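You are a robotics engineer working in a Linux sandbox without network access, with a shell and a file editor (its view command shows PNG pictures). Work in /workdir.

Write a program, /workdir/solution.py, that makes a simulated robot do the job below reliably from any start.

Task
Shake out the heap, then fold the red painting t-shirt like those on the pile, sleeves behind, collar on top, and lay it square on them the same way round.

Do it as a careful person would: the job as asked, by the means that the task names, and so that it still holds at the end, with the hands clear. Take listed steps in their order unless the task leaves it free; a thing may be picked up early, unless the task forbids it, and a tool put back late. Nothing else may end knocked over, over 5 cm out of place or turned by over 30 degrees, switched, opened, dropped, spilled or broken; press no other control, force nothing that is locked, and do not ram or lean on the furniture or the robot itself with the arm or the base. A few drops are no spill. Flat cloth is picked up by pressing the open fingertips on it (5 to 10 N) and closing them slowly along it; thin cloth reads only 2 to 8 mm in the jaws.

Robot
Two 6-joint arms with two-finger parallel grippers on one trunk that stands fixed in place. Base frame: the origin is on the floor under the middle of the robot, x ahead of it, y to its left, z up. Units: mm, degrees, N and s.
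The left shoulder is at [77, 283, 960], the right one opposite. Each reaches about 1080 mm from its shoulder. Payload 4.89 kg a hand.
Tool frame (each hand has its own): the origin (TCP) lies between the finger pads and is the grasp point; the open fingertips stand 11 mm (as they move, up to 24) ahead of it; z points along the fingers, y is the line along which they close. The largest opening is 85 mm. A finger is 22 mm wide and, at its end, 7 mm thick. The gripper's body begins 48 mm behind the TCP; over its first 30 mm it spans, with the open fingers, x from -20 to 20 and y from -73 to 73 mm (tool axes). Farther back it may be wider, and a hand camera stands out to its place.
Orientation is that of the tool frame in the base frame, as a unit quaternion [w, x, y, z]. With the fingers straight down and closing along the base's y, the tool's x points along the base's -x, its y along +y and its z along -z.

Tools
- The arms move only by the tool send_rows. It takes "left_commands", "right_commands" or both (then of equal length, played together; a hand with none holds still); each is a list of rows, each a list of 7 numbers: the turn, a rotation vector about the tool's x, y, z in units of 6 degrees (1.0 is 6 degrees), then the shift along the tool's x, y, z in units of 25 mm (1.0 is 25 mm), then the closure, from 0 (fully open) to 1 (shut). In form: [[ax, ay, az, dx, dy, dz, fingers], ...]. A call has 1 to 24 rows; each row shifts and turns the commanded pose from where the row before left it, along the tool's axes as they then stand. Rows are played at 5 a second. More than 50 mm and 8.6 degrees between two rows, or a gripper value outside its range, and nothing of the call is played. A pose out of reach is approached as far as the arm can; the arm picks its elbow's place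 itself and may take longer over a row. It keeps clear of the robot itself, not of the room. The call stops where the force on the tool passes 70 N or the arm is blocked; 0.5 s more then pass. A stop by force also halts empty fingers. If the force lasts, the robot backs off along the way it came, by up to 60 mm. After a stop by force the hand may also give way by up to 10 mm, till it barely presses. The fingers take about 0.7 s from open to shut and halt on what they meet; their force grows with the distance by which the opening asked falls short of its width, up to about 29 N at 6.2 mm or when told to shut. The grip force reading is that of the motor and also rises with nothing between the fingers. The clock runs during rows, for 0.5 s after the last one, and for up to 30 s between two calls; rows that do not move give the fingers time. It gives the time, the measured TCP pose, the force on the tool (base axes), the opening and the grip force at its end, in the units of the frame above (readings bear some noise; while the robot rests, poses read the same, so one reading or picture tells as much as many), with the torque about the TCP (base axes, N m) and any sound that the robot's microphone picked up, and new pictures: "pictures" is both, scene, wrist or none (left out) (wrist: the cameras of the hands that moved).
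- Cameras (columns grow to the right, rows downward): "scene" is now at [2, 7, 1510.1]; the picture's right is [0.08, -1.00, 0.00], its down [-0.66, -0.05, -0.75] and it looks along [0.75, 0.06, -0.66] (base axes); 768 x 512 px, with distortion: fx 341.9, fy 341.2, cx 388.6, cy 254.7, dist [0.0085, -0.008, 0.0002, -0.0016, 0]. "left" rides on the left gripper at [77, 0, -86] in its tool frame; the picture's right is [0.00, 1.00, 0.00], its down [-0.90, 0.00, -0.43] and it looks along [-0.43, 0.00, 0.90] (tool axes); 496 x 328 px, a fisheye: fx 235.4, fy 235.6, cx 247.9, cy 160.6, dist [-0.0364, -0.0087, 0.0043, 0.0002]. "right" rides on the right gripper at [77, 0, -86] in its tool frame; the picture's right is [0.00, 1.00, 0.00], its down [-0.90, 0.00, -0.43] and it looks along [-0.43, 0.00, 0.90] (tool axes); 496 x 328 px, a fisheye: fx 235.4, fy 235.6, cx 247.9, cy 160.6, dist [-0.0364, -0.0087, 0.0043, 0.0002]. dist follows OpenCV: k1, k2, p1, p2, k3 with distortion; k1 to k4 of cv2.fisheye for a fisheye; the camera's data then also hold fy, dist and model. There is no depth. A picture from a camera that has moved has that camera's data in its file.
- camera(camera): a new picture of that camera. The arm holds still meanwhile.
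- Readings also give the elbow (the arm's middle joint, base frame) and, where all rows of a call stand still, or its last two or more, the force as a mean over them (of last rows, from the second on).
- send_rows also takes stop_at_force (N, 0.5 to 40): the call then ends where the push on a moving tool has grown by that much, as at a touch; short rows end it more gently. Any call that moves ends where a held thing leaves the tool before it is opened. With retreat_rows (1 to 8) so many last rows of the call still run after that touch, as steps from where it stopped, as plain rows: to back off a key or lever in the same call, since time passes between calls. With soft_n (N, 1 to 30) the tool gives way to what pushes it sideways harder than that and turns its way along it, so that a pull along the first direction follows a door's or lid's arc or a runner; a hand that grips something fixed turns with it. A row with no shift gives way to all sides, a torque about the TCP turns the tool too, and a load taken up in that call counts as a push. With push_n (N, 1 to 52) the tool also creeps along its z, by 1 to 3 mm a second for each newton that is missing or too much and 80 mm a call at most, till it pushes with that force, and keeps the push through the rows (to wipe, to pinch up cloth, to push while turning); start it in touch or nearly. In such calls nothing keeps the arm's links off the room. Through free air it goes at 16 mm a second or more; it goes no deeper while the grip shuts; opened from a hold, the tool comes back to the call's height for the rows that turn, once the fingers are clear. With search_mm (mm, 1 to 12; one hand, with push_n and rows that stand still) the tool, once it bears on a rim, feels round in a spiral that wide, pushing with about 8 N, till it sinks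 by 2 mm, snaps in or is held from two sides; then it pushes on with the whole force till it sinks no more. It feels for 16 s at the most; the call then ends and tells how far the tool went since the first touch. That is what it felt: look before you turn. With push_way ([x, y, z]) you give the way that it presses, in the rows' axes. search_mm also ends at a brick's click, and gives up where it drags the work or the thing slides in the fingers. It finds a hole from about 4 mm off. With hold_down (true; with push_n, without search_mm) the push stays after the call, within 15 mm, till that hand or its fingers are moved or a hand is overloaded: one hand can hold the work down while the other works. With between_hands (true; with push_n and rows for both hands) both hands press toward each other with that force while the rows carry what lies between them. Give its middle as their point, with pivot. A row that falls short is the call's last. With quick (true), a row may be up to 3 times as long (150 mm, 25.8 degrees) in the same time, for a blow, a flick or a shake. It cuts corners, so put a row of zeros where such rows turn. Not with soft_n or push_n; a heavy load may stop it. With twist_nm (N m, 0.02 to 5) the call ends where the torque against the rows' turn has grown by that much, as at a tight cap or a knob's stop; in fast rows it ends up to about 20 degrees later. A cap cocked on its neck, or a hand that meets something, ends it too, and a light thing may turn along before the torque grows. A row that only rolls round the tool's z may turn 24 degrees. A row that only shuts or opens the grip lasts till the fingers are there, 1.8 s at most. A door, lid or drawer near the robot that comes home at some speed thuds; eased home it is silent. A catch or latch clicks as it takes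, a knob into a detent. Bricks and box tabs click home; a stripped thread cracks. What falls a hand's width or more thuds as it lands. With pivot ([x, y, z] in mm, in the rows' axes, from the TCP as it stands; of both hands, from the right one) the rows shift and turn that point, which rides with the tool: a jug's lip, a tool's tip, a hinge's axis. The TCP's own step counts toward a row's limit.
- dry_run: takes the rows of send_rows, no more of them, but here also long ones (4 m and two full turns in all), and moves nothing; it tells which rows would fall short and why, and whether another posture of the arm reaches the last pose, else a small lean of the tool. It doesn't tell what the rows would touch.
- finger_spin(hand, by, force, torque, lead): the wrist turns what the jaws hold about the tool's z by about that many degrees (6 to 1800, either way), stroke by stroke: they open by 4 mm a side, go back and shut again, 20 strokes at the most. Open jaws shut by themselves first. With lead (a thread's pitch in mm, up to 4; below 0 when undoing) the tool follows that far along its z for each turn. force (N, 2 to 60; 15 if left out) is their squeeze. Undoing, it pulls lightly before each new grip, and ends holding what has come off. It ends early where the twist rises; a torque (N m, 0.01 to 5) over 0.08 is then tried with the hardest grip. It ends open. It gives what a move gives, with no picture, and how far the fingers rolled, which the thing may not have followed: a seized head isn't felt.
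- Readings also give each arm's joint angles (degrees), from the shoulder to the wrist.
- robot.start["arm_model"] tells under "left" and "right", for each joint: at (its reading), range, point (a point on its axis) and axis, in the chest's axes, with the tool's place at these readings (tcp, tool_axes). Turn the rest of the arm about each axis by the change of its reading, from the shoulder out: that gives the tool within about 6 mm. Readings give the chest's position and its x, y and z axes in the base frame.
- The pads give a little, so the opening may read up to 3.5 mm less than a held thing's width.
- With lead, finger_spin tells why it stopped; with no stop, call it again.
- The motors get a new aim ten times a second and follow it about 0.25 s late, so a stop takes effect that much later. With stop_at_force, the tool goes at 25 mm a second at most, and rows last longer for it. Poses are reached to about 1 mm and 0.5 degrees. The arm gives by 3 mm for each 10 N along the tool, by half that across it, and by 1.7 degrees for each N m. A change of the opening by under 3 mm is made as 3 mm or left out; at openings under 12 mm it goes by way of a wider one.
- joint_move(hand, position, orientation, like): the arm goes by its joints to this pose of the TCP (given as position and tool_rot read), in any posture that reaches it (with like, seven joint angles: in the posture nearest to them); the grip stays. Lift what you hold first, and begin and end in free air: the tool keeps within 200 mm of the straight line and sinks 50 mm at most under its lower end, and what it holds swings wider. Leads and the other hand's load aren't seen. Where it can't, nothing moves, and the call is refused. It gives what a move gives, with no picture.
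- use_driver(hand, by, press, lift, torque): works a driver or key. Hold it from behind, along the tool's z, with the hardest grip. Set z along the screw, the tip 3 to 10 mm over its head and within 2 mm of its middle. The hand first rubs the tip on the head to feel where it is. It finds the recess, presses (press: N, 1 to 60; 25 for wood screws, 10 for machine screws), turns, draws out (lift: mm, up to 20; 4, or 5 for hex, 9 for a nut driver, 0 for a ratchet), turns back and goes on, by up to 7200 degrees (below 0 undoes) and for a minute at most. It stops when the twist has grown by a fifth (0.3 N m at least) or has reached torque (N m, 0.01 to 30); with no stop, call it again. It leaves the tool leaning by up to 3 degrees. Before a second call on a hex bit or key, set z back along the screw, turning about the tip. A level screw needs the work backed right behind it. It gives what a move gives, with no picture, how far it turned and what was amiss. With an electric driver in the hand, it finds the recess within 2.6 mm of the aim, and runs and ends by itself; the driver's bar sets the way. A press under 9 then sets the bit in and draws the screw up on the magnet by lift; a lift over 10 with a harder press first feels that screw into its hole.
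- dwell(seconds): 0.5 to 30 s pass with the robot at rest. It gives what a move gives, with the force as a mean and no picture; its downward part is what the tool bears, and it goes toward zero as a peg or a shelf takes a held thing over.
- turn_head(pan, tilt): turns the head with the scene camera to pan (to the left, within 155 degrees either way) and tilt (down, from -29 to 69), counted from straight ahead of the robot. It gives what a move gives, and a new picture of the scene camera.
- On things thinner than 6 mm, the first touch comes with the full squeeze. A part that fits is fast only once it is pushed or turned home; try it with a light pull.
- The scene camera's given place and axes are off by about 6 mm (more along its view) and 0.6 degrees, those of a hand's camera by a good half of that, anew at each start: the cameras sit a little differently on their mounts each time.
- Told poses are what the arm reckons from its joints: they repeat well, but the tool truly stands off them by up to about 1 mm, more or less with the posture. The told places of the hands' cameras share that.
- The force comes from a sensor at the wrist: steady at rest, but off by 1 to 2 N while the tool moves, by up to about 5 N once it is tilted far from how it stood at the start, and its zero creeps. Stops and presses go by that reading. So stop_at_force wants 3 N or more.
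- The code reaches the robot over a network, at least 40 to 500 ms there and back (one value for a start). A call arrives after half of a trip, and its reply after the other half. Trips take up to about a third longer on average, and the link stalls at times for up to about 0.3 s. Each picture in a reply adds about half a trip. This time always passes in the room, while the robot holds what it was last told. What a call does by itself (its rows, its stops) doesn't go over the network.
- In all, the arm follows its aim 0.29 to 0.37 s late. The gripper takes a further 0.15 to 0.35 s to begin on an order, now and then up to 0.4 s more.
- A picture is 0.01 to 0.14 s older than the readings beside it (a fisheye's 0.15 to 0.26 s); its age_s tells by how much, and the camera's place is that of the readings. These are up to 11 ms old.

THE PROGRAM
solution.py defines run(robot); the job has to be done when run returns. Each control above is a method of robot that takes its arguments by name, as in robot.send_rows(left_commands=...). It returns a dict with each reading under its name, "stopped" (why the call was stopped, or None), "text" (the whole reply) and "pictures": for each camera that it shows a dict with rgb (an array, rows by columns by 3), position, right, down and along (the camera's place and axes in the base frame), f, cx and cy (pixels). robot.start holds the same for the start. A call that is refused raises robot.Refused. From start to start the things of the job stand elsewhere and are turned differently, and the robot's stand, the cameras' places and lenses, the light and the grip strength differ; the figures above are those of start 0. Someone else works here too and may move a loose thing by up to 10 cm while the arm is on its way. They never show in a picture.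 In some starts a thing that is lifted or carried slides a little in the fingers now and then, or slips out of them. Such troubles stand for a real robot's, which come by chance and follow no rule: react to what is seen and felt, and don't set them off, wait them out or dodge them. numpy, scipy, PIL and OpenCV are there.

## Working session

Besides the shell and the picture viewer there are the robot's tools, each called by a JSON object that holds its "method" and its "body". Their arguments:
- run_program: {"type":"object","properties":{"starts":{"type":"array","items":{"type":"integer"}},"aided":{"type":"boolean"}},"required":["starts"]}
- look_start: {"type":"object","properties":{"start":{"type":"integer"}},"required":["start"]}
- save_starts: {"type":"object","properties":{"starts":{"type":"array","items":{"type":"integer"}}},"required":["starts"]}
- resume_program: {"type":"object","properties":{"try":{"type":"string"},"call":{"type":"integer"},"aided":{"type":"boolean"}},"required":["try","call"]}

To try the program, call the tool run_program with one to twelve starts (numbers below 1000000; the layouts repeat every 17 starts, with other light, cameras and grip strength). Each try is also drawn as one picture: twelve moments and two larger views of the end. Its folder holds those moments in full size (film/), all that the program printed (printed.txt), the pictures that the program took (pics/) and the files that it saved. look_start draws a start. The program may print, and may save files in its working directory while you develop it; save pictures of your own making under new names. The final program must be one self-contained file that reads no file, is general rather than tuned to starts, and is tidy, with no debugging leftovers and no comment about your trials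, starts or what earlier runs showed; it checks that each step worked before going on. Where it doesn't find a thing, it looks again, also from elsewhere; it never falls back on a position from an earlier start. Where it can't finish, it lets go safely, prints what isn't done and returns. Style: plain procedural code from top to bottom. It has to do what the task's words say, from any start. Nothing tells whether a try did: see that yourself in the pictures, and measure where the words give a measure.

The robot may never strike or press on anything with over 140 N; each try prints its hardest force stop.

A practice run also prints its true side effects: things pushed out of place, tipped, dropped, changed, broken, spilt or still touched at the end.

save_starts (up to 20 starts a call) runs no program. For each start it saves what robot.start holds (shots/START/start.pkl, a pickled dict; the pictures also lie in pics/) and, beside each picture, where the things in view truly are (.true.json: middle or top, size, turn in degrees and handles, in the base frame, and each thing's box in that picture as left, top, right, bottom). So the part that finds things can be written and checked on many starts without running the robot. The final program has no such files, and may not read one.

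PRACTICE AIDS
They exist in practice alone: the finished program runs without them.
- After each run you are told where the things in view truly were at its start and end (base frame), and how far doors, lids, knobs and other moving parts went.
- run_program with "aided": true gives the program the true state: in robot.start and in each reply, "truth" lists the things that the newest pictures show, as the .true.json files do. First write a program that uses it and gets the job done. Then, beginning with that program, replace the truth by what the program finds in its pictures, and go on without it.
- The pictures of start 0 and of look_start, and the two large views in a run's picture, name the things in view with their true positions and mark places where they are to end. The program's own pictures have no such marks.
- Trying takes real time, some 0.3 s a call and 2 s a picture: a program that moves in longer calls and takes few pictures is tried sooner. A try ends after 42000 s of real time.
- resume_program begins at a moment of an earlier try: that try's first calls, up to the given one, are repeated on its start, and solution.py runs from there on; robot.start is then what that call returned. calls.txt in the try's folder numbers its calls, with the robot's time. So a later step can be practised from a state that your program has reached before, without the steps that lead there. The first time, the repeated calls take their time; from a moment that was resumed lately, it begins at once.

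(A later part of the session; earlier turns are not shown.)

```bash
cd /workdir/dev; cat c_steps.py
```

```text
# ---------------------------------------------------------------- handling cloth

def hand_pictures(reply, hands):
    return [reply['pictures'][hand] for hand in hands]


def lifted(hands, height=110.0):
    return dict(step=50, **{hand: (at(pose(hand)[0], max(pose(hand)[0][2], height)),) for hand in hands})


def survey(middle, *before, level=4.0):
    """After these legs, look down on the cloth with both hands' cameras, one from each side."""
    views = {hand: looking(hand, middle + [0.0, 215.0 * SIDE[hand], 0.0], 395.0, tilt=0.0) for hand in HANDS}
    pictures = hand_pictures(move(*before, dict(step=110, **views), dict(rows=1), pictures='wrist'), HANDS)
    return find_cloth(pictures, level), pictures


def peer(point, height, *before):
    """After these legs, take a picture with the left hand's camera over this point."""
    reply = move(*before, dict(left=looking('left', point, height), step=110), dict(rows=1), pictures='wrist')
    return reply['pictures']['left']


def pinch_pose(hand, point, closing, gap, level, crowded):
    """The pose with both fingertips on the cloth, turned and leaning as little as the reach needs.
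    A hand that is crowded by the other one leans away from it."""
    poses = []
    for aside in (0.0, 15.0, -15.0, 30.0, -30.0, 45.0, -45.0, 60.0, -60.0, 90.0):
        yaw = handy_yaw(hand, point, closing + aside)
        outward = yaw if abs(wrap(yaw - (-90.0 * SIDE[hand] if crowded else bearing(hand, point)))) < 90.0 else yaw + 180.0
        for angle in range(9 if crowded else 0, 49, 3):
            rot = lean(outward, angle) * down(yaw)
            place = at(point, level + 11.0 * np.sin(np.radians(angle))) - rot.apply([0, 0, finger_length(gap)])
            if all(arm_balls(hand, place - rot.apply([0, 0, back]), rot) is not None for back in (-15.0, 110.0)):
                poses.append((0.6 * abs(aside) + angle, aside, angle, place, rot))
                break
    if not poses:
        raise Trouble('the cloth is out of reach of the %s hand' % hand)
    dev_log('pose', hand, np.round(point[:2]), 'aside, lean', min(poses, key=lambda each: each[0])[1:3])  #dev
    return min(poses, key=lambda each: each[0])[1:]


def pinch(cloth, targets, gap=45.0, level=6.0, **others):
    """Pinch up the cloth at hand: (point, closing heading). Tells by how much each hand is turned aside."""
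    crowded = len(targets) == 2 and length(targets['left'][0] - targets['right'][0]) < 230.0
    poses = {hand: pinch_pose(hand, *target, gap, level, crowded) for hand, target in targets.items()}
    above = {hand: (place - rot.apply([0, 0, 110.0]), rot, closure_for(gap)) for hand, (_, _, place, rot) in poses.items()}
    reply = move(dict(step=110, **above, **others), dict(rows=1), pictures='wrist')
    near, touch = {}, {}
    for hand, (_, _, place, rot) in poses.items():
        shift = cloth_shift(reply['pictures'][hand], cloth, targets[hand][0], min(level, 12.0))
        shift = np.zeros(3) if shift is None else shift  #dev
        if shift is None:
            raise Trouble('the cloth is no longer where it was seen')
        near[hand], touch[hand] = (place + shift - rot.apply([0, 0, 18.0]),), (place + shift,)
    move(dict(step=48, **near), dict(step=18, **touch))
    upright = [hand for hand in targets if poses[hand][1] < 10]
    for hands in [upright] + [[hand] for hand in targets if hand not in upright]:
        if hands:
            press = {} if hands is upright else dict(push_way=poses[hands[0]][3].inv().apply(-UP).tolist())
            try:
                call('send_rows', push_n=7.0, pictures='none', **press,
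                     **{hand + '_commands': [[0, 0, 0, 0, 0, 0, 1.0]] for hand in hands})
            except Trouble as e:
                dev_log('REFUSED', e)
                for hand in hands:
                    call('send_rows', push_n=7.0, pictures='none', **{hand + '_commands': [[0, 0, 0, 0, 0, 0, 1.0]]})
    for hand in targets:
        S['pressed'][hand], S['closure'][hand] = 4.0, 1.0
    check_hold(targets)
    return {hand: poses[hand][0] for hand in targets}


def check_hold(hands):
    for hand in hands:
        if S['now'][hand + '_finger_gap'] < 0.8:
            raise Trouble('the %s hand holds no cloth' % hand)


def opened(hands, gap=36.0):
    return dict(rows=1, **{hand: (None, None, closure_for(gap)) for hand in hands})


def near_line():
    """The nearest line across the table on which both hands can work in comfort."""
    for x in np.arange(35.0, 300.0, 5.0):
        line = [np.array([x, y, 0.0]) for y in range(40, 481, 40)]
        if all(distance(hand, point) > 300.0 for hand in HANDS for point in line) and \
                S['turn'].inv().apply(line[0])[0] + S['origin'][0] > 295.0:
            break
    return x


def swing_and_lay(middle, angle, hang, turns=None, slack=0.0):
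    """Lift the cloth by both hands, swing it out and lay it down so that it reaches from
    the hands, which end on either side of middle, toward angle. Then look at it."""
    line = pose('left')[0] - pose('right')[0]
    span = min(length(line), 480.0) - slack
    yaws = {}
    for hand in HANDS:
        turned = yaw_of(hand) + wrap(angle + 90.0 - heading(line)) + (turns[hand] if turns else 0.0)
        centre = easy_yaw(hand, middle + way(angle + 90.0) * SIDE[hand] * span / 2)
        yaws[hand] = centre + np.clip(wrap(turned - centre), -145.0, 145.0)

    def both(ahead, z, tilt, **pace):
        return dict(**pace, **{hand: (at(middle + way(angle) * ahead + way(angle + 90.0) * SIDE[hand] * span / 2, z),
                                      lean(angle, tilt) * down(yaws[hand])) for hand in HANDS})

    top, fast, out = hang + 28.0, dict(step=149, turn=25), 285.0
    while out > 200.0 and any(distance(hand, both(out, top, 0.0)[hand][0]) > 980.0 for hand in HANDS):
        out -= 5.0
    move(dict(step=45, **{hand: (pose(hand)[0] + UP * 40.0,) for hand in HANDS}), both(out, top, 30.0, step=70), dict(rows=2),
         both(out - 285.0, top, 0.0, rows=2, **fast), dict(rows=1),
         both(out, top + 10.0, 30.0, rows=2, **fast), dict(rows=1),
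         both(out * 0.84, max(top - 265.0, 130.0), 25.0, rows=2, **fast), both(out * 0.56, max(top - 380.0, 70.0), 16.0, **fast),
         both(55.0, 44.0, 6.0, **fast), both(0.0, 34.0, 0.0, step=35))
    check_hold(HANDS)
    return survey(middle + way(angle) * hang / 2, opened(HANDS), lifted(HANDS))


def turn_over(ends, toward, heights, turns, level):
    """Legs that carry the held edges over in an arc to their ends, let go and stroke them flat."""
    starts = {hand: pose(hand) for hand in ends}
    tilt = OPT['tilt']
    finals = {}
    for hand, end in ends.items():
        roll = lean(90.0 * SIDE[hand] + toward + 180.0, OPT['spread']) if abs(wrap(toward)) < 45.0 and len(ends) == 2 else spin(0)
        rot = lean(toward + 180.0, tilt) * roll * down(yaw_of(hand) + turns[hand])
        finals[hand] = (at(end, level + 0.4 * tilt) - rot.apply([0, 0, finger_length(0.0)]), rot)
    count = 9
    legs = []
    for t in np.arange(1, count + 1) / count:
        s = 0.5 * t + 0.25 * (1 - np.cos(np.pi * t))
        leg = dict(step=100)
        for hand, (place, rot) in finals.items():
            turning = Slerp([0, 1], Rotation.concatenate([starts[hand][1], rot]))
            rise = heights[hand] * max(np.sin(np.pi * t), 0.0) ** 0.8
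            leg[hand] = (starts[hand][0] + (place - starts[hand][0]) * s + UP * rise, turning(s))
        legs.append(leg)
    stroke = way(toward) * OPT['stroke']
    return legs + [opened(ends), dict(step=18, **{hand: (place + stroke,) for hand, (place, _) in finals.items()}),
                   dict(step=45, **{hand: (place + stroke - rot.apply([0, 0, 85.0]),) for hand, (place, rot) in finals.items()})]


# ---------------------------------------------------------------- the steps

def find_work():
    """Find the table, feel its height, and find the pile on it. Tells where the heap lies."""
    picture = S['now']['pictures']['scene']
    set_frame(0.0, [0.0, 0.0, 0.0], 1e4)
    table = find_table(picture)
    for pan, tilt in ((0, 50), (-30, 45), (30, 45), (-60, 40), (60, 40)):
        if table is None:
            picture = call('turn_head', pan=pan, tilt=tilt)['pictures']['scene']
            table = find_table(picture)
    if table is None:
        raise Trouble('found no table with a red shirt on it')
    set_frame(*table)
    heap = points(find_cloth([picture], 50.0)).mean(axis=0)
    lower = dict(step=70, **{hand: (pose(hand)[0] - [30.0, 0.0, 55.0],) for hand in HANDS})
    move(lower, dict(left=looking('left', [220.0, 650.0], 400.0), right=parked(), step=110))
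    for y in (650.0, 950.0, 350.0):
        pile = find_pile(peer(np.array([220.0, y, 0.0]), 400.0), 36.0)
        if pile:
            break
    else:
        raise Trouble('found no pile of folded shirts')
    spot = np.array([pile['middle'][0] + 60.0, pile['middle'][1] - 235.0, 0.0])
    felt = feel_height(spot, 0.0)
    dev_log('table felt', round(felt + S['origin'][2], 1), 'gap', S['now']['left_finger_gap'], S['now']['left_force'])  #dev
    felt = 738.0 - S['origin'][2]  #dev
    set_frame(table[0], table[1] + UP * felt, table[2])
    move(lifted(['left'], 190.0))
    S['pile_top'] = feel_height(pile['middle'], 50.0)
    dev_log('pile felt', round(S['pile_top'], 1), S['now']['left_force'])  #dev
    S['pile_top'] = 43.0  #dev
    S['pile'] = find_pile(peer(pile['middle'], 400.0, lifted(['left'], 150.0)), S['pile_top'] - 10.0) or pile
    side = abs(np.sin(np.radians(pile['angle']))) * pile['length'] + abs(np.cos(np.radians(pile['angle']))) * pile['width']
    S['middle'] = float(np.clip(S['pile']['middle'][1] - side / 2 - 255.0, 255.0, 280.0))
    while distance('right', np.array([330.0, S['middle'] - 175.0, 0.0])) > 1000.0 and S['middle'] > 255.0:
        S['middle'] -= 5.0
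    S['near'] = near_line()
    dev_log('middle', S['middle'], 'near', S['near'])  #dev
    return heap


def shake_out(cloth, tip, angle):
    """Lift the shirt by this tip with the left hand, shake it, and take its lowest tip with the right."""
    pinch(cloth, dict(left=(tip - way(angle) * 22.0, angle + 90.0)), gap=60.0, right=parked())
    spot = np.array([S['near'] + 110.0, 70.0, 0.0])
    while distance('left', spot) > 820.0 and spot[1] < 230.0:
        spot[1] += 10.0
    rot = down(bearing('left', spot) + np.clip(wrap(yaw_of('left') - bearing('left', spot)), -60.0, 60.0))
    shakes = [dict(left=(at(spot, 585.0 + dz) + [dx, 0.0, 0.0],), step=149, rows=rows)
              for dx, dz, rows in [(0, -120, 1), (0, 20, 1), (0, -120, 1), (0, 20, 1), (0, -120, 1), (0, 0, 1)]]
    move(dict(left=(at(pose('left')[0] * 0.6 + spot * 0.4, 250.0),), step=70), dict(left=(at(spot, 585.0), rot), step=90),
         *shakes, dict(rows=2))
    check_hold(['left'])
    dev_mark('hang')  #dev
    left = way(90.0)
    view = looking('right', spot, 340.0, tilt=0.0)
    reply = move(dict(left=(at(spot, 535.0),), step=50), dict(left=(at(spot + left * 280.0, 320.0),), step=60),
                 dict(left=(at(spot + left * 500.0, 195.0),), right=view, step=110, rows=5), dict(rows=2), pictures='wrist')
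    check_hold(['left'])
    dev_mark('drag')  #dev
    cloth = find_cloth(hand_pictures(reply, ['right']))
    tip, angle = corner(cloth, -90.0)
    tip, angle = dev_check('h0', tip, angle, (0,))  #dev
    pinch(cloth, dict(right=(tip - way(angle) * 22.0, angle + 90.0)), gap=50.0)


def spread_out():
    """Held by two tips, lay the shirt down and take new hold till its hem lies at the far side."""
    for attempt in range(3):
        middle = np.array([S['near'], 235.0, 0.0])
        if attempt == 0:
            slant = np.clip((distance('right', middle + [335.0, -90.0, 0.0]) - 950.0) / 7.0, 0.0, 16.0)
            middle -= [slant * 1.2, slant * 1.5, 0.0]
        else:
            slant = 0.0
            middle[0] -= np.clip(distance('right', middle + [350.0, -175.0, 0.0]) - 930.0, 0.0, 35.0)
        dev_mark('diag' if attempt == 0 else 'sleeves')  #dev
        cloth, pictures = swing_and_lay(middle, -slant, 395.0, slack=10.0)
        hem = hem_corners(cloth, -slant)
        if hem:
            return cloth, pictures, hem
        side = np.sign((corner(cloth, -slant)[0] - middle) @ way(90.0 - slant)) or 1.0
        far, held = corner(cloth, side * 25.0 - slant), corner(cloth, -side * 105.0 - slant)
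        tips = dict(zip(HANDS, (far, held) if side > 0 else (held, far)))
        tips = dict(left=dev_check('s2', *tips['left'], (2,)), right=dev_check('s3', *tips['right'], (3,)))  #dev
        pinch(cloth, {hand: (tip - way(angle) * 24.0, angle + 90.0) for hand, (tip, angle) in tips.items()}, gap=50.0)
    raise Trouble('the hem did not come to lie open')


def lay_by_hem(cloth, hem, outward):
    """Take both corners of the hem and lay the shirt down smooth, the hem at the near side."""
    across = unit(hem[0] - hem[1])
    ahead = way(outward)
    aside = pinch(cloth, {hand: (point - across * SIDE[hand] * 20.0 - ahead * 13.0, outward) for hand, point in zip(HANDS, hem)})
    dev_mark('flat')  #dev
    return swing_and_lay(np.array([S['near'], S['middle'], 0.0]), 0.0, 462.0, {hand: -2.0 * aside[hand] for hand in HANDS})


def fold_side(cloth, shape, side):
    """Fold one side of the shirt, with its sleeve, onto its back."""
    origin, angle, size, slices = shape
    ahead, outward = way(angle), way(angle + 90.0 * side)
    fold = min(S['pile']['width'] + 5.0, 215.0) / 2 + 10.0
    far = min(HANDS, key=lambda hand: distance(hand, origin + ahead * size * 0.7) - (150.0 if hand == 'left' else 0.0))
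    near = 'right' if far == 'left' else 'left'

    def sleeve(cloth):
        tip = corner(cloth & beyond(origin + ahead * size * 0.45, angle), angle + 80.0 * side)[0]
        point = tip - outward * 24.0 - ahead * 10.0
        point[1] = max(point[1], 18.0)
        return point, point + outward * (2 * fold + 10.0 - (tip + point - 2 * origin) @ outward)

    def hem(cloth):
        tip = corner(cloth & ~beyond(origin + ahead * size * 0.3, angle), angle + 125.0 * side)[0]
        point = tip - outward * 13.0 + ahead * 22.0
        return point, origin + ahead * 22.0 + outward * (2 * fold - 175.0 - 2.0)

    def reach(hand, job):
        return max(distance(hand, point) for point in job)

    def carry(cloth, jobs, **others):
        aside = pinch(cloth, {hand: (job[0], angle + 90.0) for hand, job in jobs.items()}, **others)
        heights = {hand: 22.0 + 0.2 * length(job[1] - job[0]) for hand, job in jobs.items()}
        legs = turn_over({hand: job[1] for hand, job in jobs.items()}, angle - 90.0 * side, heights,
                         {hand: -2.0 * aside[hand] for hand in jobs}, 17.0)
        return survey(origin + ahead * size / 2, *legs, level=8.0)[0]

    dev_mark('sideL' if side > 0 else 'sideR')  #dev
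    if OPT['two'] and reach(near, hem(cloth)) < 935.0 and reach(far, sleeve(cloth)) < 935.0:
        try:
            return carry(cloth, {far: sleeve(cloth), near: hem(cloth)})
        except Trouble as e:
            dev_log('TWO FAILED', e)
            cloth = survey(origin + ahead * size / 2, opened(HANDS), lifted(HANDS))[0]
    for part in (sleeve, hem)[::OPT['order']]:
        job = part(cloth)
        hand = min(HANDS, key=lambda hand: reach(hand, job) + (150.0 if SIDE[hand] != side else 0.0) + 999.0 * (reach(hand, job) > 925.0))
        other = 'right' if hand == 'left' else 'left'
        aside = parked() if other == 'right' else (pose('left')[0] + [-60.0, 160.0, 0.0],)
        cloth = carry(cloth, {hand: job}, **{other: aside})
    return cloth


def beyond(point, angle):
    """The cells that lie beyond this point toward this heading."""
    ahead = way(angle)
    return (GRID_X[:, None] - point[0]) * ahead[0] + (GRID_Y - point[1]) * ahead[1] > 0


def fold_in_half(cloth, angle):
    """Carry the hem up to the shoulders, so that the shirt gets the pile's length."""
    origin, angle, size, slices = measure(cloth, angle)
    dev_shape('strip', origin, angle, size, slices)  #dev
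    ahead, left = way(angle), way(angle + 90.0)
    edges = dict(zip(HANDS, np.median(slices[:5, 1:], axis=0)))
    grips = {}
    hands = HANDS if OPT['half'] == 2 else ('left',)
    for hand in hands:
        across = edges[hand] - SIDE[hand] * 20.0 if OPT['half'] == 2 else 0.0
        cells = points(cloth) - origin
        start = np.percentile(cells[abs(cells @ left - across) < 12.0] @ ahead, 0.5)
        grips[hand] = origin + ahead * (start + 14.0) + left * across
    aside = pinch(cloth, {hand: (point, angle) for hand, point in grips.items()}, gap=50.0, level=11.0, **({} if OPT['half'] == 2 else dict(right=parked())))
    crease = size - (S['pile']['length'] + 10.0)
    ends = {hand: origin + ahead * (2 * (crease - 15.0) - 8.0) + left * ((point - origin) @ left) for hand, point in grips.items()}
    back = 0.0
    while any(distance(hand, end - ahead * back) > 1040.0 for hand, end in ends.items()):
        back += 10.0
    if back:
        move(dict(step=25, **{hand: (pose(hand)[0] + UP * 12.0,) for hand in hands}),
             dict(step=30, **{hand: (pose(hand)[0] + UP * 15.0 - ahead * (back + 10.0),) for hand in hands}))
    dev_mark('half')  #dev
    legs = turn_over({hand: end - ahead * back for hand, end in ends.items()}, angle, {hand: OPT['arch'] for hand in hands},
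                     {hand: -2.0 * aside[hand] for hand in hands}, 28.0)
    middle = origin + ahead * (crease + 70.0 - back)
    views = dict(left=looking('left', middle, 360.0), right=parked(), step=110)
    picture = move(*legs, views, dict(rows=1), pictures='wrist')['pictures']['left']
    return find_cloth([picture], 14.0), angle


def lay_on_pile(cloth, angle, pile):
    """Pinch the folded shirt at its fold, lift it, turn it round and draw it onto the pile, collar up."""
    origin, angle, size, slices = measure(cloth, angle)
    dev_shape('packet', origin, angle, size, slices)  #dev
    gap = OPT['gap']
    point = origin + way(angle) * (gap / 2 - OPT['outside'])
    if OPT['scoop']:
        aside, gap = 0.0, 60.0
        rot = lean(angle, OPT['scoop']) * down(handy_yaw('left', origin, angle))
        sign = np.sign(rot.apply([0, 1, 0])[2])
        place = at(origin + way(angle) * 10.0, 1.5) - rot.apply([0, -sign * (gap / 2 + 7.0), finger_length(gap)]) - way(angle) * 5.0
        move(dict(left=(place - way(angle) * 25.0 + UP * 90.0, rot, closure_for(gap)), step=110), dict(left=(place - way(angle) * 25.0 + UP * 15.0,), step=45),
             dict(left=(place - way(angle) * 20.0,), step=15), dict(left=(place,), step=10), dict(rows=1), pictures='wrist')
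        move(dict(left=(None, None, 1.0)), pictures='wrist')
    else:
        aside = pinch(cloth, dict(left=(point, angle)), gap=gap, level=24.0)['left']
        call('camera', camera='left')  #dev
    start, yaw = pose('left')[0], yaw_of('left')
    ahead, top = way(pile['angle']), S['pile_top']
    end = pile['middle'] - ahead * (size / 2 - OPT['spring'])
    turn = wrap(pile['angle'] - angle - 2.0 * aside)
    turn += 180.0
    over = at(end + ahead * (size + 10.0), top + size + 45.0)
    lift = at(start + way(angle) * 90.0, size + 85.0)
    legs = [dict(left=(start + UP * 60.0 + way(angle) * 15.0,), step=30), dict(left=(lift,), step=45)]
    move(*legs, dict(left=(over, down(yaw + turn)), step=45, turn=13), dict(rows=2))
    check_hold(['left'])
    dev_mark('carry', True)  #dev
    tilt = min(OPT['lay_tilt'], max(distance('left', end) - 300.0, 0.0) / 4.0)
    rot = lean(pile['angle'], tilt) * down(yaw + turn)
    tips = rot.apply([0, 0, finger_length(0.0)])
    move(dict(left=(at(end + ahead * (size + 30.0), top + size - 50.0),), step=35),
         dict(left=(at(end + ahead * 45.0, top + 30.0 + 0.4 * tilt) - tips, rot), step=28),
         dict(left=(at(end, top + 16.0 + 0.4 * tilt) - tips,), step=18))
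    dev_mark('laid', True)  #dev
    place = pose('left')[0] - ahead * OPT['lay_stroke']
    dev_mark('end')  #dev
    picture = peer(pile['middle'], 420.0, opened(['left'], gap), dict(left=(place,), step=15), dict(left=(place - rot.apply([0, 0, 90.0]),), step=30))
    return find_cloth([picture], top + 16.0)


def do_job():
    heap = find_work()
    dev_mark('heap')  #dev
    cloth = find_cloth([peer(heap + [40.0, 0.0, 0.0], 345.0)], 10.0)
    shake_out(cloth, *loose_end(cloth))
    cloth, pictures, hem = spread_out()
    dev_log('spots', paint_spots(pictures, cloth))  #dev
    cloth, pictures = lay_by_hem(cloth, hem, heading(hem[0] - hem[1]) - 90.0)
    shape = measure(cloth, 0.0)
    dev_log('spots', paint_spots(pictures, cloth), 'area', cloth.sum() * CELL ** 2)  #dev
    dev_shape('flat', *shape)  #dev
    if shape[2] < 420.0:
        hem = hem_corners(cloth, 180.0)
        if hem:
            cloth, pictures = lay_by_hem(cloth, hem[::-1], heading(hem[1] - hem[0]) + 90.0)
            shape = measure(cloth, 0.0)
            dev_shape('flat', *shape)  #dev
    for side in (-1, 1):
        cloth = fold_side(cloth, shape, side)
    cloth, angle = fold_in_half(cloth, shape[1])
    cloth = lay_on_pile(cloth, angle, S['pile'])
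    dev_final(cloth)  #dev


def run(robot):
    S.update(robot=robot, now=dict(robot.start), pressed={hand: 0.0 for hand in HANDS},
             closure={hand: max(closure_for(robot.start[hand + '_finger_gap']), 0.0) for hand in HANDS})
    dev_run(do_job)  #dev
```

```bash
cd /workdir/dev; cat z_dev.py; cat v.py; cat mk.sh
```

```text
# ---- development hooks
import os,time,pickle,traceback
D={'n':0,'tag':'start'}
OPT=dict(tilt=0.0,stroke=28.0,spread=10.0,two=False,half=2,scoop=0,order=1,arch=130.0,gap=65.0,outside=10.0,spring=15.0,lay_tilt=0.0,lay_stroke=0.0)
def dev_log(*a):
    print(*a,file=D['log'],flush=True)
def dev_truth(name='red'):
    t=S['now'].get('truth') or []
    return [o for o in t if o['name'].startswith(name)]
def dev_reply(control,arguments,r):
    D['n']+=1; now=S['now']
    extra=[l for l in r['text'].split('\n') if l and not l.startswith(('left_','right_','chest','head pan','time_s','left joints','right joints'))]
    rows=len(arguments.get('left_commands') or arguments.get('right_commands') or [])
    dev_log(f"#{D['n']} {D['tag']} {control[:4]}{rows}{'P' if 'push_n' in arguments else ''} real {time.time()-D['t0']:.0f} sim {now['time_s']}",*[f"{h[0]}:{np.round(pose(h)[0]).astype(int).tolist()} g{now[h+'_finger_gap']} f{now[h+'_grasp_force']} F{np.round(now[h+'_force']).astype(int).tolist()}" for h in HANDS],'STOP '+str(r['stopped']) if r['stopped'] else '',' | '.join(extra)[:200])
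    if r.get('pictures'):
        for o in dev_truth():
            dev_log('   T',[np.round(in_frame(k)).astype(int).tolist() for k in o['own_corners']],'neck',np.round(in_frame(o['neck'])).astype(int).tolist(),'open',o['lies_open'],'top',o['top_z']-738)
        if not D.get('fake'): pickle.dump(dict(r,frame=(-np.degrees(S['turn'].as_rotvec()[2]),S['origin'],S['wall'])),open(f"k{D['n']:03d}_{D['tag']}.pkl",'wb'))
def dev_mark(tag,shot=False):
    D['tag']=tag
    try:
        if shot and tag=='carry':
            p=S['pile']['middle']+[40,-430,230.]
            move(dict(right=(p,lean(90,45)*down(90.),0.0),step=140),dict(rows=1),pictures='both')
        elif shot: call('camera',camera='right')
    except Trouble as e: dev_log('DEV',e)
def dev_guard(hand,p,q,need):
    if length(p-q)>1 or need>45: dev_log('   guard',hand,p.round(),(q-p).round(),'lean',need)
def dev_cloth(pictures,level,cloth): D['cloth']=cloth
def dev_check(name,tip,angle,idx):
    o=dev_truth()
    if o and not D.get('fake'):
        K=[in_frame(k) for k in o[0]['own_corners']]; d=[length((k-tip)[:2]) for k in K]
        dev_log('check',name,tip.round(),round(angle),'dist',np.round(d))
    return tip,angle
def dev_shape(name,origin,angle,size,slices):
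    dev_log('shape',name,origin.round()[:2],round(angle,1),'len',round(size),'\n     L',slices[::2,1].round().astype(int).tolist(),'\n     R',slices[::2,2].round().astype(int).tolist())
def dev_final(cloth):
    D['tag']='fin'
    p=S['pile']; m,a,l,w=rectangle(points(cloth)); d=m-p['middle']
    s='final off %.0f %.0f turn %.0f size %.0f x %.0f fill %.2f'%(d@way(p['angle']),d@way(p['angle']+90),wrap(a-p['angle']),l,w,cloth.sum()*CELL**2/l/w)
    dev_log(s); print(s)
    for o in dev_truth('folded'): dev_log('   pile truth',in_frame(o['centre']).round(),o['yaw']+90+np.degrees(S['turn'].as_rotvec()[2]))
    D['tag']='side'
    call('camera',camera='right')
def dev_run(job):
    D['log']=open('log.txt','w'); D['t0']=time.time(); D['start']=int(os.getcwd().split('start')[-1])
    OPT.update(VARIANTS.get(D['start'],{})); dev_log(OPT)
    try: job()
    except Exception:
        dev_log(traceback.format_exc()); print(D['tag'],traceback.format_exc().strip().split('\n')[-1][:200])
        try: D['tag']='fail'; call('camera',camera='scene')
        except Exception: pass
VARIANTS={
30:dict(),
26:dict(order=-1,scoop=40),
23:dict(two=True,gap=85.),
19:dict(tilt=35.,half=1,lay_tilt=30.),
28:dict(order=-1,tilt=35.,half=1,gap=45.),
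17:dict(tilt=35.,scoop=50,lay_tilt=40.),
25:dict(stroke=0.,arch=90.,outside=-5.),
35:dict(order=-1,lay_stroke=20.),
38:dict(half=1,scoop=40),
39:dict(two=True,tilt=35.,gap=45.),
48:dict(two=True,scoop=40),
24:dict(tilt=35.,gap=85.,lay_tilt=30.)}
#!/bin/bash
cd /workdir/dev; cat "$@" > /workdir/solution.py; python3 -m py_compile /workdir/solution.py; date
```

```bash
cd /workdir/dev; ./mk.sh a_base.py b_see.py c_steps.py z_dev.py v.py; time python3 fake.py 19 28 38 30 2>&1 | tail -40; tail -20 /tmp/f/x_start19/log.txt | cut -c1-200
```

```text
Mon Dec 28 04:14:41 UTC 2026
19 half KeyError: 'right'
    t 133.3 calls 49 arms 80 ('sideR', 32, 13, [8, 6], [[206.0, 578.0, 309.0], [341.0, 392.0, 120.0]]) near 35.0 bad 0 []
28 half KeyError: 'right'
    t 136.3 calls 50 arms 117 ('flat', 29, 0, [5, 6], [[35.0, 417.0, 34.0], [35.0, 110.0, 34.0]]) near 35.0 bad 0 []
38 half KeyError: 'right'
    t 129.1 calls 49 arms 138 ('sideR', 32, 17, [6, 6], [[319.0, 450.0, 309.0], [346.0, 179.0, 272.0]]) near 110.0 bad 0 []
30 final off 2 -6 turn -6 size 243 x 214 fill 0.96
    t 159.7 calls 61 arms 68 ('sideL', 50, 5, [5, 6], [[-95.0, 345.0, 48.0], [-96.0, 165.0, 48.0]]) near 35.0 bad 0 []
#48 sideL send1P real 2 sim 128.6 l:[46, 280, 32] g3 f0.1 F[0, 0, 0] r:[609, -463, 270] g85.0 f0.1 F[0, 0, 0]  
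Traceback (most recent call last):
  File "<string>", line 962, in dev_run
  File "<string>", line 904, in do_job
  File "<string>", line 840, in fold_in_half
  File "<string>", line 225, in move
  File "<string>", line 248, in play
  File "<string>", line 170, in call
  File "/workdir/dev/fake.py", line 95, in send_rows
    return s.rep(0.2*n+(2 if push_n else 0),{'none':[],'wrist':list(cm),'both':list(cm)+['scene'],'scene':['scene']}[pictures],bool(s.rel),stopped)
           ~~~~~^^^^^^^^^^^^^^^^^^^^^^^^^^^^^^^^^^^^^^^^^^^^^^^^^^^^^^^^^^^^^^^^^^^^^^^^^^^^^^^^^^^^^^^^^^^^^^^^^^^^^^^^^^^^^^^^^^^^^^^^^^^^^^^^^^^
  File "/workdir/dev/fake.py", line 66, in rep
    s.r['time_s']=round(s.r['time_s']+dt+0.8,1); s.G['S']['now'].update(s.r); s.world(released)
                                                                              ~~~~~~~^^^^^^^^^^
  File "/workdir/dev/fake.py", line 41, in world
    m=(P['left']+P['right'])/2; s.poly=put(m,s.a,[(50,105),(50,-105),(-190,-105),(-190,105)])
                 ~^^^^^^^^^
KeyError: 'right'

#49 fail came0 real 2 sim 133.3 l:[304, 223, 260] g85.0 f0.1 F[0, 0, 0] r:[609, -463, 270] g85.0 f0.1 F[0, 0, 0]  
real	0m9.424s
user	0m9.691s
sys	0m0.586s
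```

```bash
cd /workdir/dev; sed -i "s|m=(P\['left'\]+P\['right'\])/2; s.poly=put(m,s.a,\[(50,105)|m=sum(P.values())/len(P); s.poly=put(m,s.a,[(50,105)|" fake.py; python3 fake.py 30 26 23 19 28 17 25 35 38 39 48 24 2>&1 | tail -40; cat fake.py
```

```text
30 final off 2 -6 turn -6 size 243 x 214 fill 0.96
    t 159.7 calls 61 arms 68 ('sideL', 50, 5, [5, 6], [[-95.0, 345.0, 48.0], [-96.0, 165.0, 48.0]]) near 35.0 bad 0 []
26 final off 3 8 turn 7 size 244 x 214 fill 0.96
    t 150.0 calls 57 arms 97 ('sideL', 46, 3, [8, 8], [[132.0, 369.0, 33.0], [132.0, 191.0, 33.0]]) near 120.0 bad 2 [('half', 'left', 'jump', [4.0, -19.0, 51.0, 50.0, 9.0, 1.0]), ('half', 'left', 'jump', [4.0, -0.0, 24.0, 43.0, 10.0, -2.0])]
23 final off 2 8 turn 8 size 245 x 216 fill 0.94
    t 134.1 calls 53 arms 41 ('sideR', 33, 15, [6, 5], [[223.0, 317.0, 199.0], [401.0, 254.0, 199.0]]) near 130.0 bad 3 [('diag', 'right', [157.0, 3.0, 39.0], [5.0, 0.0, 160.0, 163.0, 92.0, -36.0]), ('diag', 'right', [130.0, 3.0, 34.0], [8.0, 1.0, 161.0, 161.0, 90.0, -33.0])]
19 final off -10 -8 turn -7 size 243 x 213 fill 0.96
    t 157.1 calls 60 arms 80 ('sideR', 32, 13, [8, 6], [[206.0, 578.0, 309.0], [341.0, 392.0, 120.0]]) near 35.0 bad 0 []
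28 final off 2 -8 turn 0 size 245 x 217 fill 0.94
    t 158.1 calls 60 arms 117 ('flat', 29, 0, [5, 6], [[35.0, 417.0, 34.0], [35.0, 110.0, 34.0]]) near 35.0 bad 0 []
17 final off -13 7 turn 0 size 244 x 216 fill 0.95
    t 150.8 calls 58 arms 70 ('sideR', 36, 14, [8, 6], [[206.0, 546.0, 309.0], [92.0, 278.0, 158.0]]) near 35.0 bad 0 []
25 final off 2 6 turn 0 size 244 x 214 fill 0.96
    t 152.3 calls 60 arms 101 ('sideL', 46, 3, [8, 8], [[176.0, 369.0, 33.0], [176.0, 187.0, 33.0]]) near 165.0 bad 0 []
35 final off 2 8 turn 0 size 245 x 216 fill 0.94
    t 153.1 calls 60 arms 97 ('sideL', 46, 3, [8, 8], [[82.0, 369.0, 33.0], [82.0, 191.0, 33.0]]) near 70.0 bad 0 []
38 final off 2 4 turn -3 size 246 x 219 fill 0.93
    t 149.6 calls 58 arms 138 ('sideR', 32, 17, [6, 6], [[319.0, 450.0, 309.0], [346.0, 179.0, 272.0]]) near 110.0 bad 2 [('half', 'left', 'jump', [-1.0, -10.0, 32.0, 44.0, 0.0, -3.0]), ('half', 'left', 'jump', [-2.0, 7.0, 24.0, 52.0, -2.0, -4.0])]
39 final off 2 -4 turn -4 size 241 x 212 fill 0.98
    t 130.5 calls 52 arms 9 ('sideR', 29, 2, [5, 6], [[356.0, 168.0, 206.0], [184.0, 104.0, 206.0]]) near 80.0 bad 0 []
48 final off 2 5 turn 0 size 242 x 214 fill 0.97
    t 127.4 calls 50 arms -19 ('sideL', 36, 15, [5, 6], [[371.0, 299.0, 199.0], [197.0, 236.0, 199.0]]) near 100.0 bad 2 [('half', 'left', 'jump', [0.0, -10.0, 33.0, 44.0, 3.0, -2.0]), ('half', 'left', 'jump', [0.0, 6.0, 24.0, 51.0, 2.0, -3.0])]
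24 final off -10 12 turn 7 size 238 x 210 fill 1.00
    t 153.1 calls 60 arms 67 ('sideR', 32, 13, [8, 6], [[206.0, 578.0, 309.0], [341.0, 392.0, 120.0]]) near 35.0 bad 0 []
import pickle,json,sys,os,numpy as np,cv2
from scipy.spatial.transform import Rotation as Rot
exec(open('/workdir/dev/lib1.py').read().split("SIDE={'left'")[0].split('def init')[0]); SIDE={'left':1,'right':-1}
exec('def joints'+open('/workdir/dev/lib1.py').read().split('def joints')[1])
class Refused(Exception): pass
SH=np.array([(0,25),(60,0),(155,48),(271,134),(207,217),(172,206),(175,456)],float); SH=np.vstack([SH,SH[::-1]*[-1,1]])
def segdist(a,b,c,d):
    t=np.linspace(0,1,8)[:,None]; P=a+(b-a)*t; Q=c+(d-c)*t
    return np.linalg.norm(P[:,None]-Q[None],axis=2).min()
class Fake:
    Refused=Refused
    def __init__(s,n,G):
        s.G=G; s.n=n; s.start=pickle.load(open(f'/workdir/shots/{n%17}/start.pkl','rb'))
        s.tr=json.load(open(f'/workdir/shots/{n%17}/pics/000_scene.true.json'))['things']+json.load(open(f'/workdir/shots/{n%17}/pics/000_left.true.json'))['things']
        s.r=dict(s.start); s.r['text']=''; s.poly=None; s.cmd={}; s.minarm=1e9; s.bad=[]; s.last={}; s.rays={}; s.minshelf=1e9
    def world(s,released):
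        G=s.G; tag=G['D']['tag']; way=G['way']; S=G['S']
        L,R=G['pose']('left')[0],G['pose']('right')[0]
        def put(o,a,pts): return np.array([o+way(a)*x+way(a+90)*y for x,y in pts])[:,:2]
        if s.poly is None:
            o=[x for x in s.tr if x['name'].startswith('red')][0]; c=G['in_frame'](o['centre']); k=G['in_frame'](o['own_corners'][2]); a=G['heading'](k-c)
            s.poly=put(c,a,[(70,-35),(125,-35),(125,35),(70,35),(40,100),(-60,95),(-90,0),(-60,-95),(40,-100)])
            ps=[x for x in s.tr if x['name'].startswith('folded')]
            if ps: o=max(ps,key=lambda x:x['centre'][2]); s.pile=(G['in_frame'](o['centre']),o['yaw']+90+np.degrees(S['turn'].as_rotvec()[2]))
            else: s.pile=(np.array([170+s.n*5,640+(s.n%3)*40,0.]),[-22,22][s.n%2])
        if tag=='hang' and L[2]<200: s.poly=put(L,90,[(0,0),(-200,60),(-380,50),(-470,10),(-380,-50),(-200,-60)])
        if released:
            P={h:G['in_frame'](p) for h,p in s.rel.items()}
            if tag in('diag','sleeves','flat'):
                m=(P['left']+P['right'])/2; a=G['heading'](P['left']-P['right'])-90; s.m,s.a=m,a
                if tag=='diag': s.poly=put(m,a,[(0,255),(170,215),(260,135),(325,-100),(225,-125),(205,-95),(0,-255)])
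                if tag=='sleeves': s.poly=put(m,a,[(0,250),(90,215),(90,172),(350,175),(350,-175),(90,-172),(90,-215),(0,-250)])
                if tag=='flat': s.poly=put(m,a,[(450-d,b) for b,d in SH]); s.lim=[-999,999]; s.hl=[-999,999]
            if tag in('sideL','sideR'):
                i=int(tag=='sideL'); sg=1 if i else -1
                for p in P.values():
                    if (p-s.m)@way(s.a)>200: s.lim[i]=105*sg
                    else: s.hl[i]=105*sg
                s.poly=put(s.m,s.a,[(450-d,np.clip(b,*(s.lim if d<300 else s.hl))) for b,d in SH])
            if tag=='half':
                m=sum(P.values())/len(P); s.poly=put(m,s.a,[(50,105),(50,-105),(-190,-105),(-190,105)])
            if tag=='end': s.poly=put(P['left'],s.pile[1],[(-15,105),(-15,-105),(225,-105),(225,105)])
    def render(s,h):
        G=s.G; pic=dict(s.start['pictures'][h])
        if h=='scene': return pic
        p=np.array(s.r[h+'_position']); q=s.r[h+'_tool_rot']; R=Rot.from_quat([*q[1:],q[0]])
        pic.update(position=p+R.apply([77,0,-86]),right=R.apply([0,1,0]),down=R.apply([-0.9026,0,-0.4305]),along=R.apply([-0.4305,0,0.9026]))
        if h not in s.rays:
            uv=np.stack(np.meshgrid(np.arange(496.),np.arange(328.)),-1).reshape(-1,1,2); K=np.array([[pic['f'],0,pic['cx']],[0,pic['fy'],pic['cy']],[0,0,1]])
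            s.rays[h]=cv2.fisheye.undistortPoints(uv,K,np.array(pic['dist'][:4],float)).reshape(328,496,2)
        xy=s.rays[h]; A=G['S']['turn'].apply(np.array([pic['right'],pic['down'],pic['along']])); d=xy[...,:1]*A[0]+xy[...,1:]*A[1]+A[2]; o=G['in_frame'](pic['position'])
        tex=np.zeros((1100,1700,3),np.uint8)+120; tex[200:1000,200:1500]=(200,175,125)
        def px(P): return np.round(np.asarray(P)[:,1::-1]+200).astype(np.int32)
        def samp(t,z):
            P=o+d*((z-o[2])/np.minimum(d[...,2:],-0.01)); return cv2.remap(t,(P[...,1]+200).astype(np.float32),(P[...,0]+200).astype(np.float32),cv2.INTER_LINEAR)
        end=G['D']['tag'] in('end','side')
        t2=np.zeros_like(tex); c,a=s.pile; way=G['way']
        cv2.fillPoly(t2,[px([c+way(a)*x+way(a+90)*y for x,y in((113,105),(113,-105),(-113,-105),(-113,105))])],(100,165,110))
        cv2.ellipse(t2,tuple(px([c+way(a)*113])[0].tolist()),(60,60),-a,180,360,(80,135,90),12)
        cv2.fillPoly(t2 if end else tex,[px(s.poly)],(175,75,65))
        im=samp(tex,5); i2=samp(t2,59 if end else 34); m=i2.max(2)>60; im[m]=i2[m]
        g=s.r[h+'_finger_gap']; x=int(20+g*1.0)
        for sg in (-1,1): cv2.fillPoly(im,[np.array([(248+sg*x,205),(248+sg*(x+25),205),(248+sg*(x+130),328),(248+sg*(x-10),328)])],(40,40,40))
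        pic['rgb']=im; return pic
    def rep(s,dt,cams=(),released=False,stopped=None):
        s.r['time_s']=round(s.r['time_s']+dt+0.8,1); s.G['S']['now'].update(s.r); s.world(released)
        s.r['pictures']={c:s.render(c) for c in cams}; s.r['stopped']=stopped
        return dict(s.r)
    def send_rows(s,left_commands=None,right_commands=None,quick=False,pictures='none',push_n=None,stop_at_force=None,**k):
        cm={h:r for h,r in (('left',left_commands),('right',right_commands)) if r}; n=len(next(iter(cm.values()))); G=s.G
        assert all(1<=len(r)<=24 and len(r)==n for r in cm.values())
        st={}; s.rel={}; stopped=None
        for h in SIDE:
            q=s.r[h+'_tool_rot']; st[h]=[np.array(s.r[h+'_position']),Rot.from_quat([*q[1:],q[0]])]
            if h in cm and h in s.cmd: st[h][0]=s.cmd.pop(h)
        for i in range(n):
            for h,rows in cm.items():
                r=rows[i]; p,R=st[h]; m=3 if quick else 1
                if np.linalg.norm(r[3:6])*25>50*m or np.linalg.norm(r[:3])*6>8.6*m or not 0<=r[6]<=1: raise Refused(str(r))
                p=p+R.apply(np.array(r[3:6])*25); R=R*Rot.from_rotvec(np.radians(np.array(r[:3])*6)); st[h]=[p,R]
                j=joints(h,p,R); tag=G['D']['tag']
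                if j is None or j[2]<5 or j[2]>160 or abs(j[5])>170 or j[1]>110 or j[1]<-90 or abs(j[0])>165 or not 12<j[4]<168: s.bad.append((tag,h,G['in_frame'](p).round().tolist(),None if j is None else j.round().tolist()))
                elif h in s.last and np.abs(j-s.last[h]).max()>42: s.bad.append((tag,h,'jump',(j-s.last[h]).round().tolist()))
                if j is not None: s.last[h]=j
                if s.r[h+'_finger_gap']<6 and r[6]<0.9 and tag not in('start',): s.rel[h]=p
                s.r[h+'_finger_gap']=max(3,85*(1-r[6]))
            B={h:G['arm_balls'](h,G['in_frame'](st[h][0]),G['S']['turn']*st[h][1]) for h in SIDE}
            if B['left'] is not None and B['right'] is not None:
                a,b=B['left'],B['right']; d=(np.linalg.norm(a[:,None,:3]-b[None,:,:3],axis=2)-a[:,None,3]-b[None,:,3]).min()
                if d<s.minarm: s.minarm=d; s.armtag=(G['D']['tag'],G['D']['n'],i,[int(v) for v in np.unravel_index((np.linalg.norm(a[:,None,:3]-b[None,:,:3],axis=2)-a[:,None,3]-b[None,:,3]).argmin(),(10,10))],[G['in_frame'](st[h][0]).round().tolist() for h in SIDE])
            if stop_at_force and i==n-2: stopped='force'; break
        for h in cm:
            p,R=st[h]; q=R.as_quat(); s.r[h+'_position']=p.tolist(); s.r[h+'_tool_rot']=[q[3],*q[:3]]
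            if push_n: s.cmd[h]=p+R.apply([0,0,4])
        return s.rep(0.2*n+(2 if push_n else 0),{'none':[],'wrist':list(cm),'both':list(cm)+['scene'],'scene':['scene']}[pictures],bool(s.rel),stopped)
    def camera(s,camera): return s.rep(-0.5,[camera])
    def turn_head(s,**k): return s.rep(0.5,['scene'])
    def dwell(s,seconds): return s.rep(seconds)
if __name__=='__main__':
    for n in [int(a) for a in sys.argv[1:]] or range(17):
        G={}; exec(open('/workdir/solution.py').read(),G); G['D']['fake']=True
        os.makedirs(f'/tmp/f/x_start{n}',exist_ok=True); os.chdir(f'/tmp/f/x_start{n}')
        r=Fake(n,G); print(n,end=' '); G['run'](r)
        print('    t',r.r['time_s'],'calls',G['D']['n'],'arms',round(r.minarm),r.armtag,'near',G['S'].get('near'),'bad',len(r.bad),r.bad[:2])
```

```bash
cd /workdir/dev; sed -i 's/48:dict(two=True,scoop=40)/48:dict(tilt=20.,stroke=45.,scoop=30)/' v.py; ./mk.sh a_base.py b_see.py c_steps.py z_dev.py v.py; python3 fake.py 48
```

```text
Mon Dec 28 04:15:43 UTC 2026
48 final off 2 5 turn 0 size 242 x 214 fill 0.97
    t 151.0 calls 58 arms 63 ('sideR', 32, 14, [8, 6], [[271.0, 571.0, 309.0], [406.0, 377.0, 127.0]]) near 100.0 bad 0 []
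```

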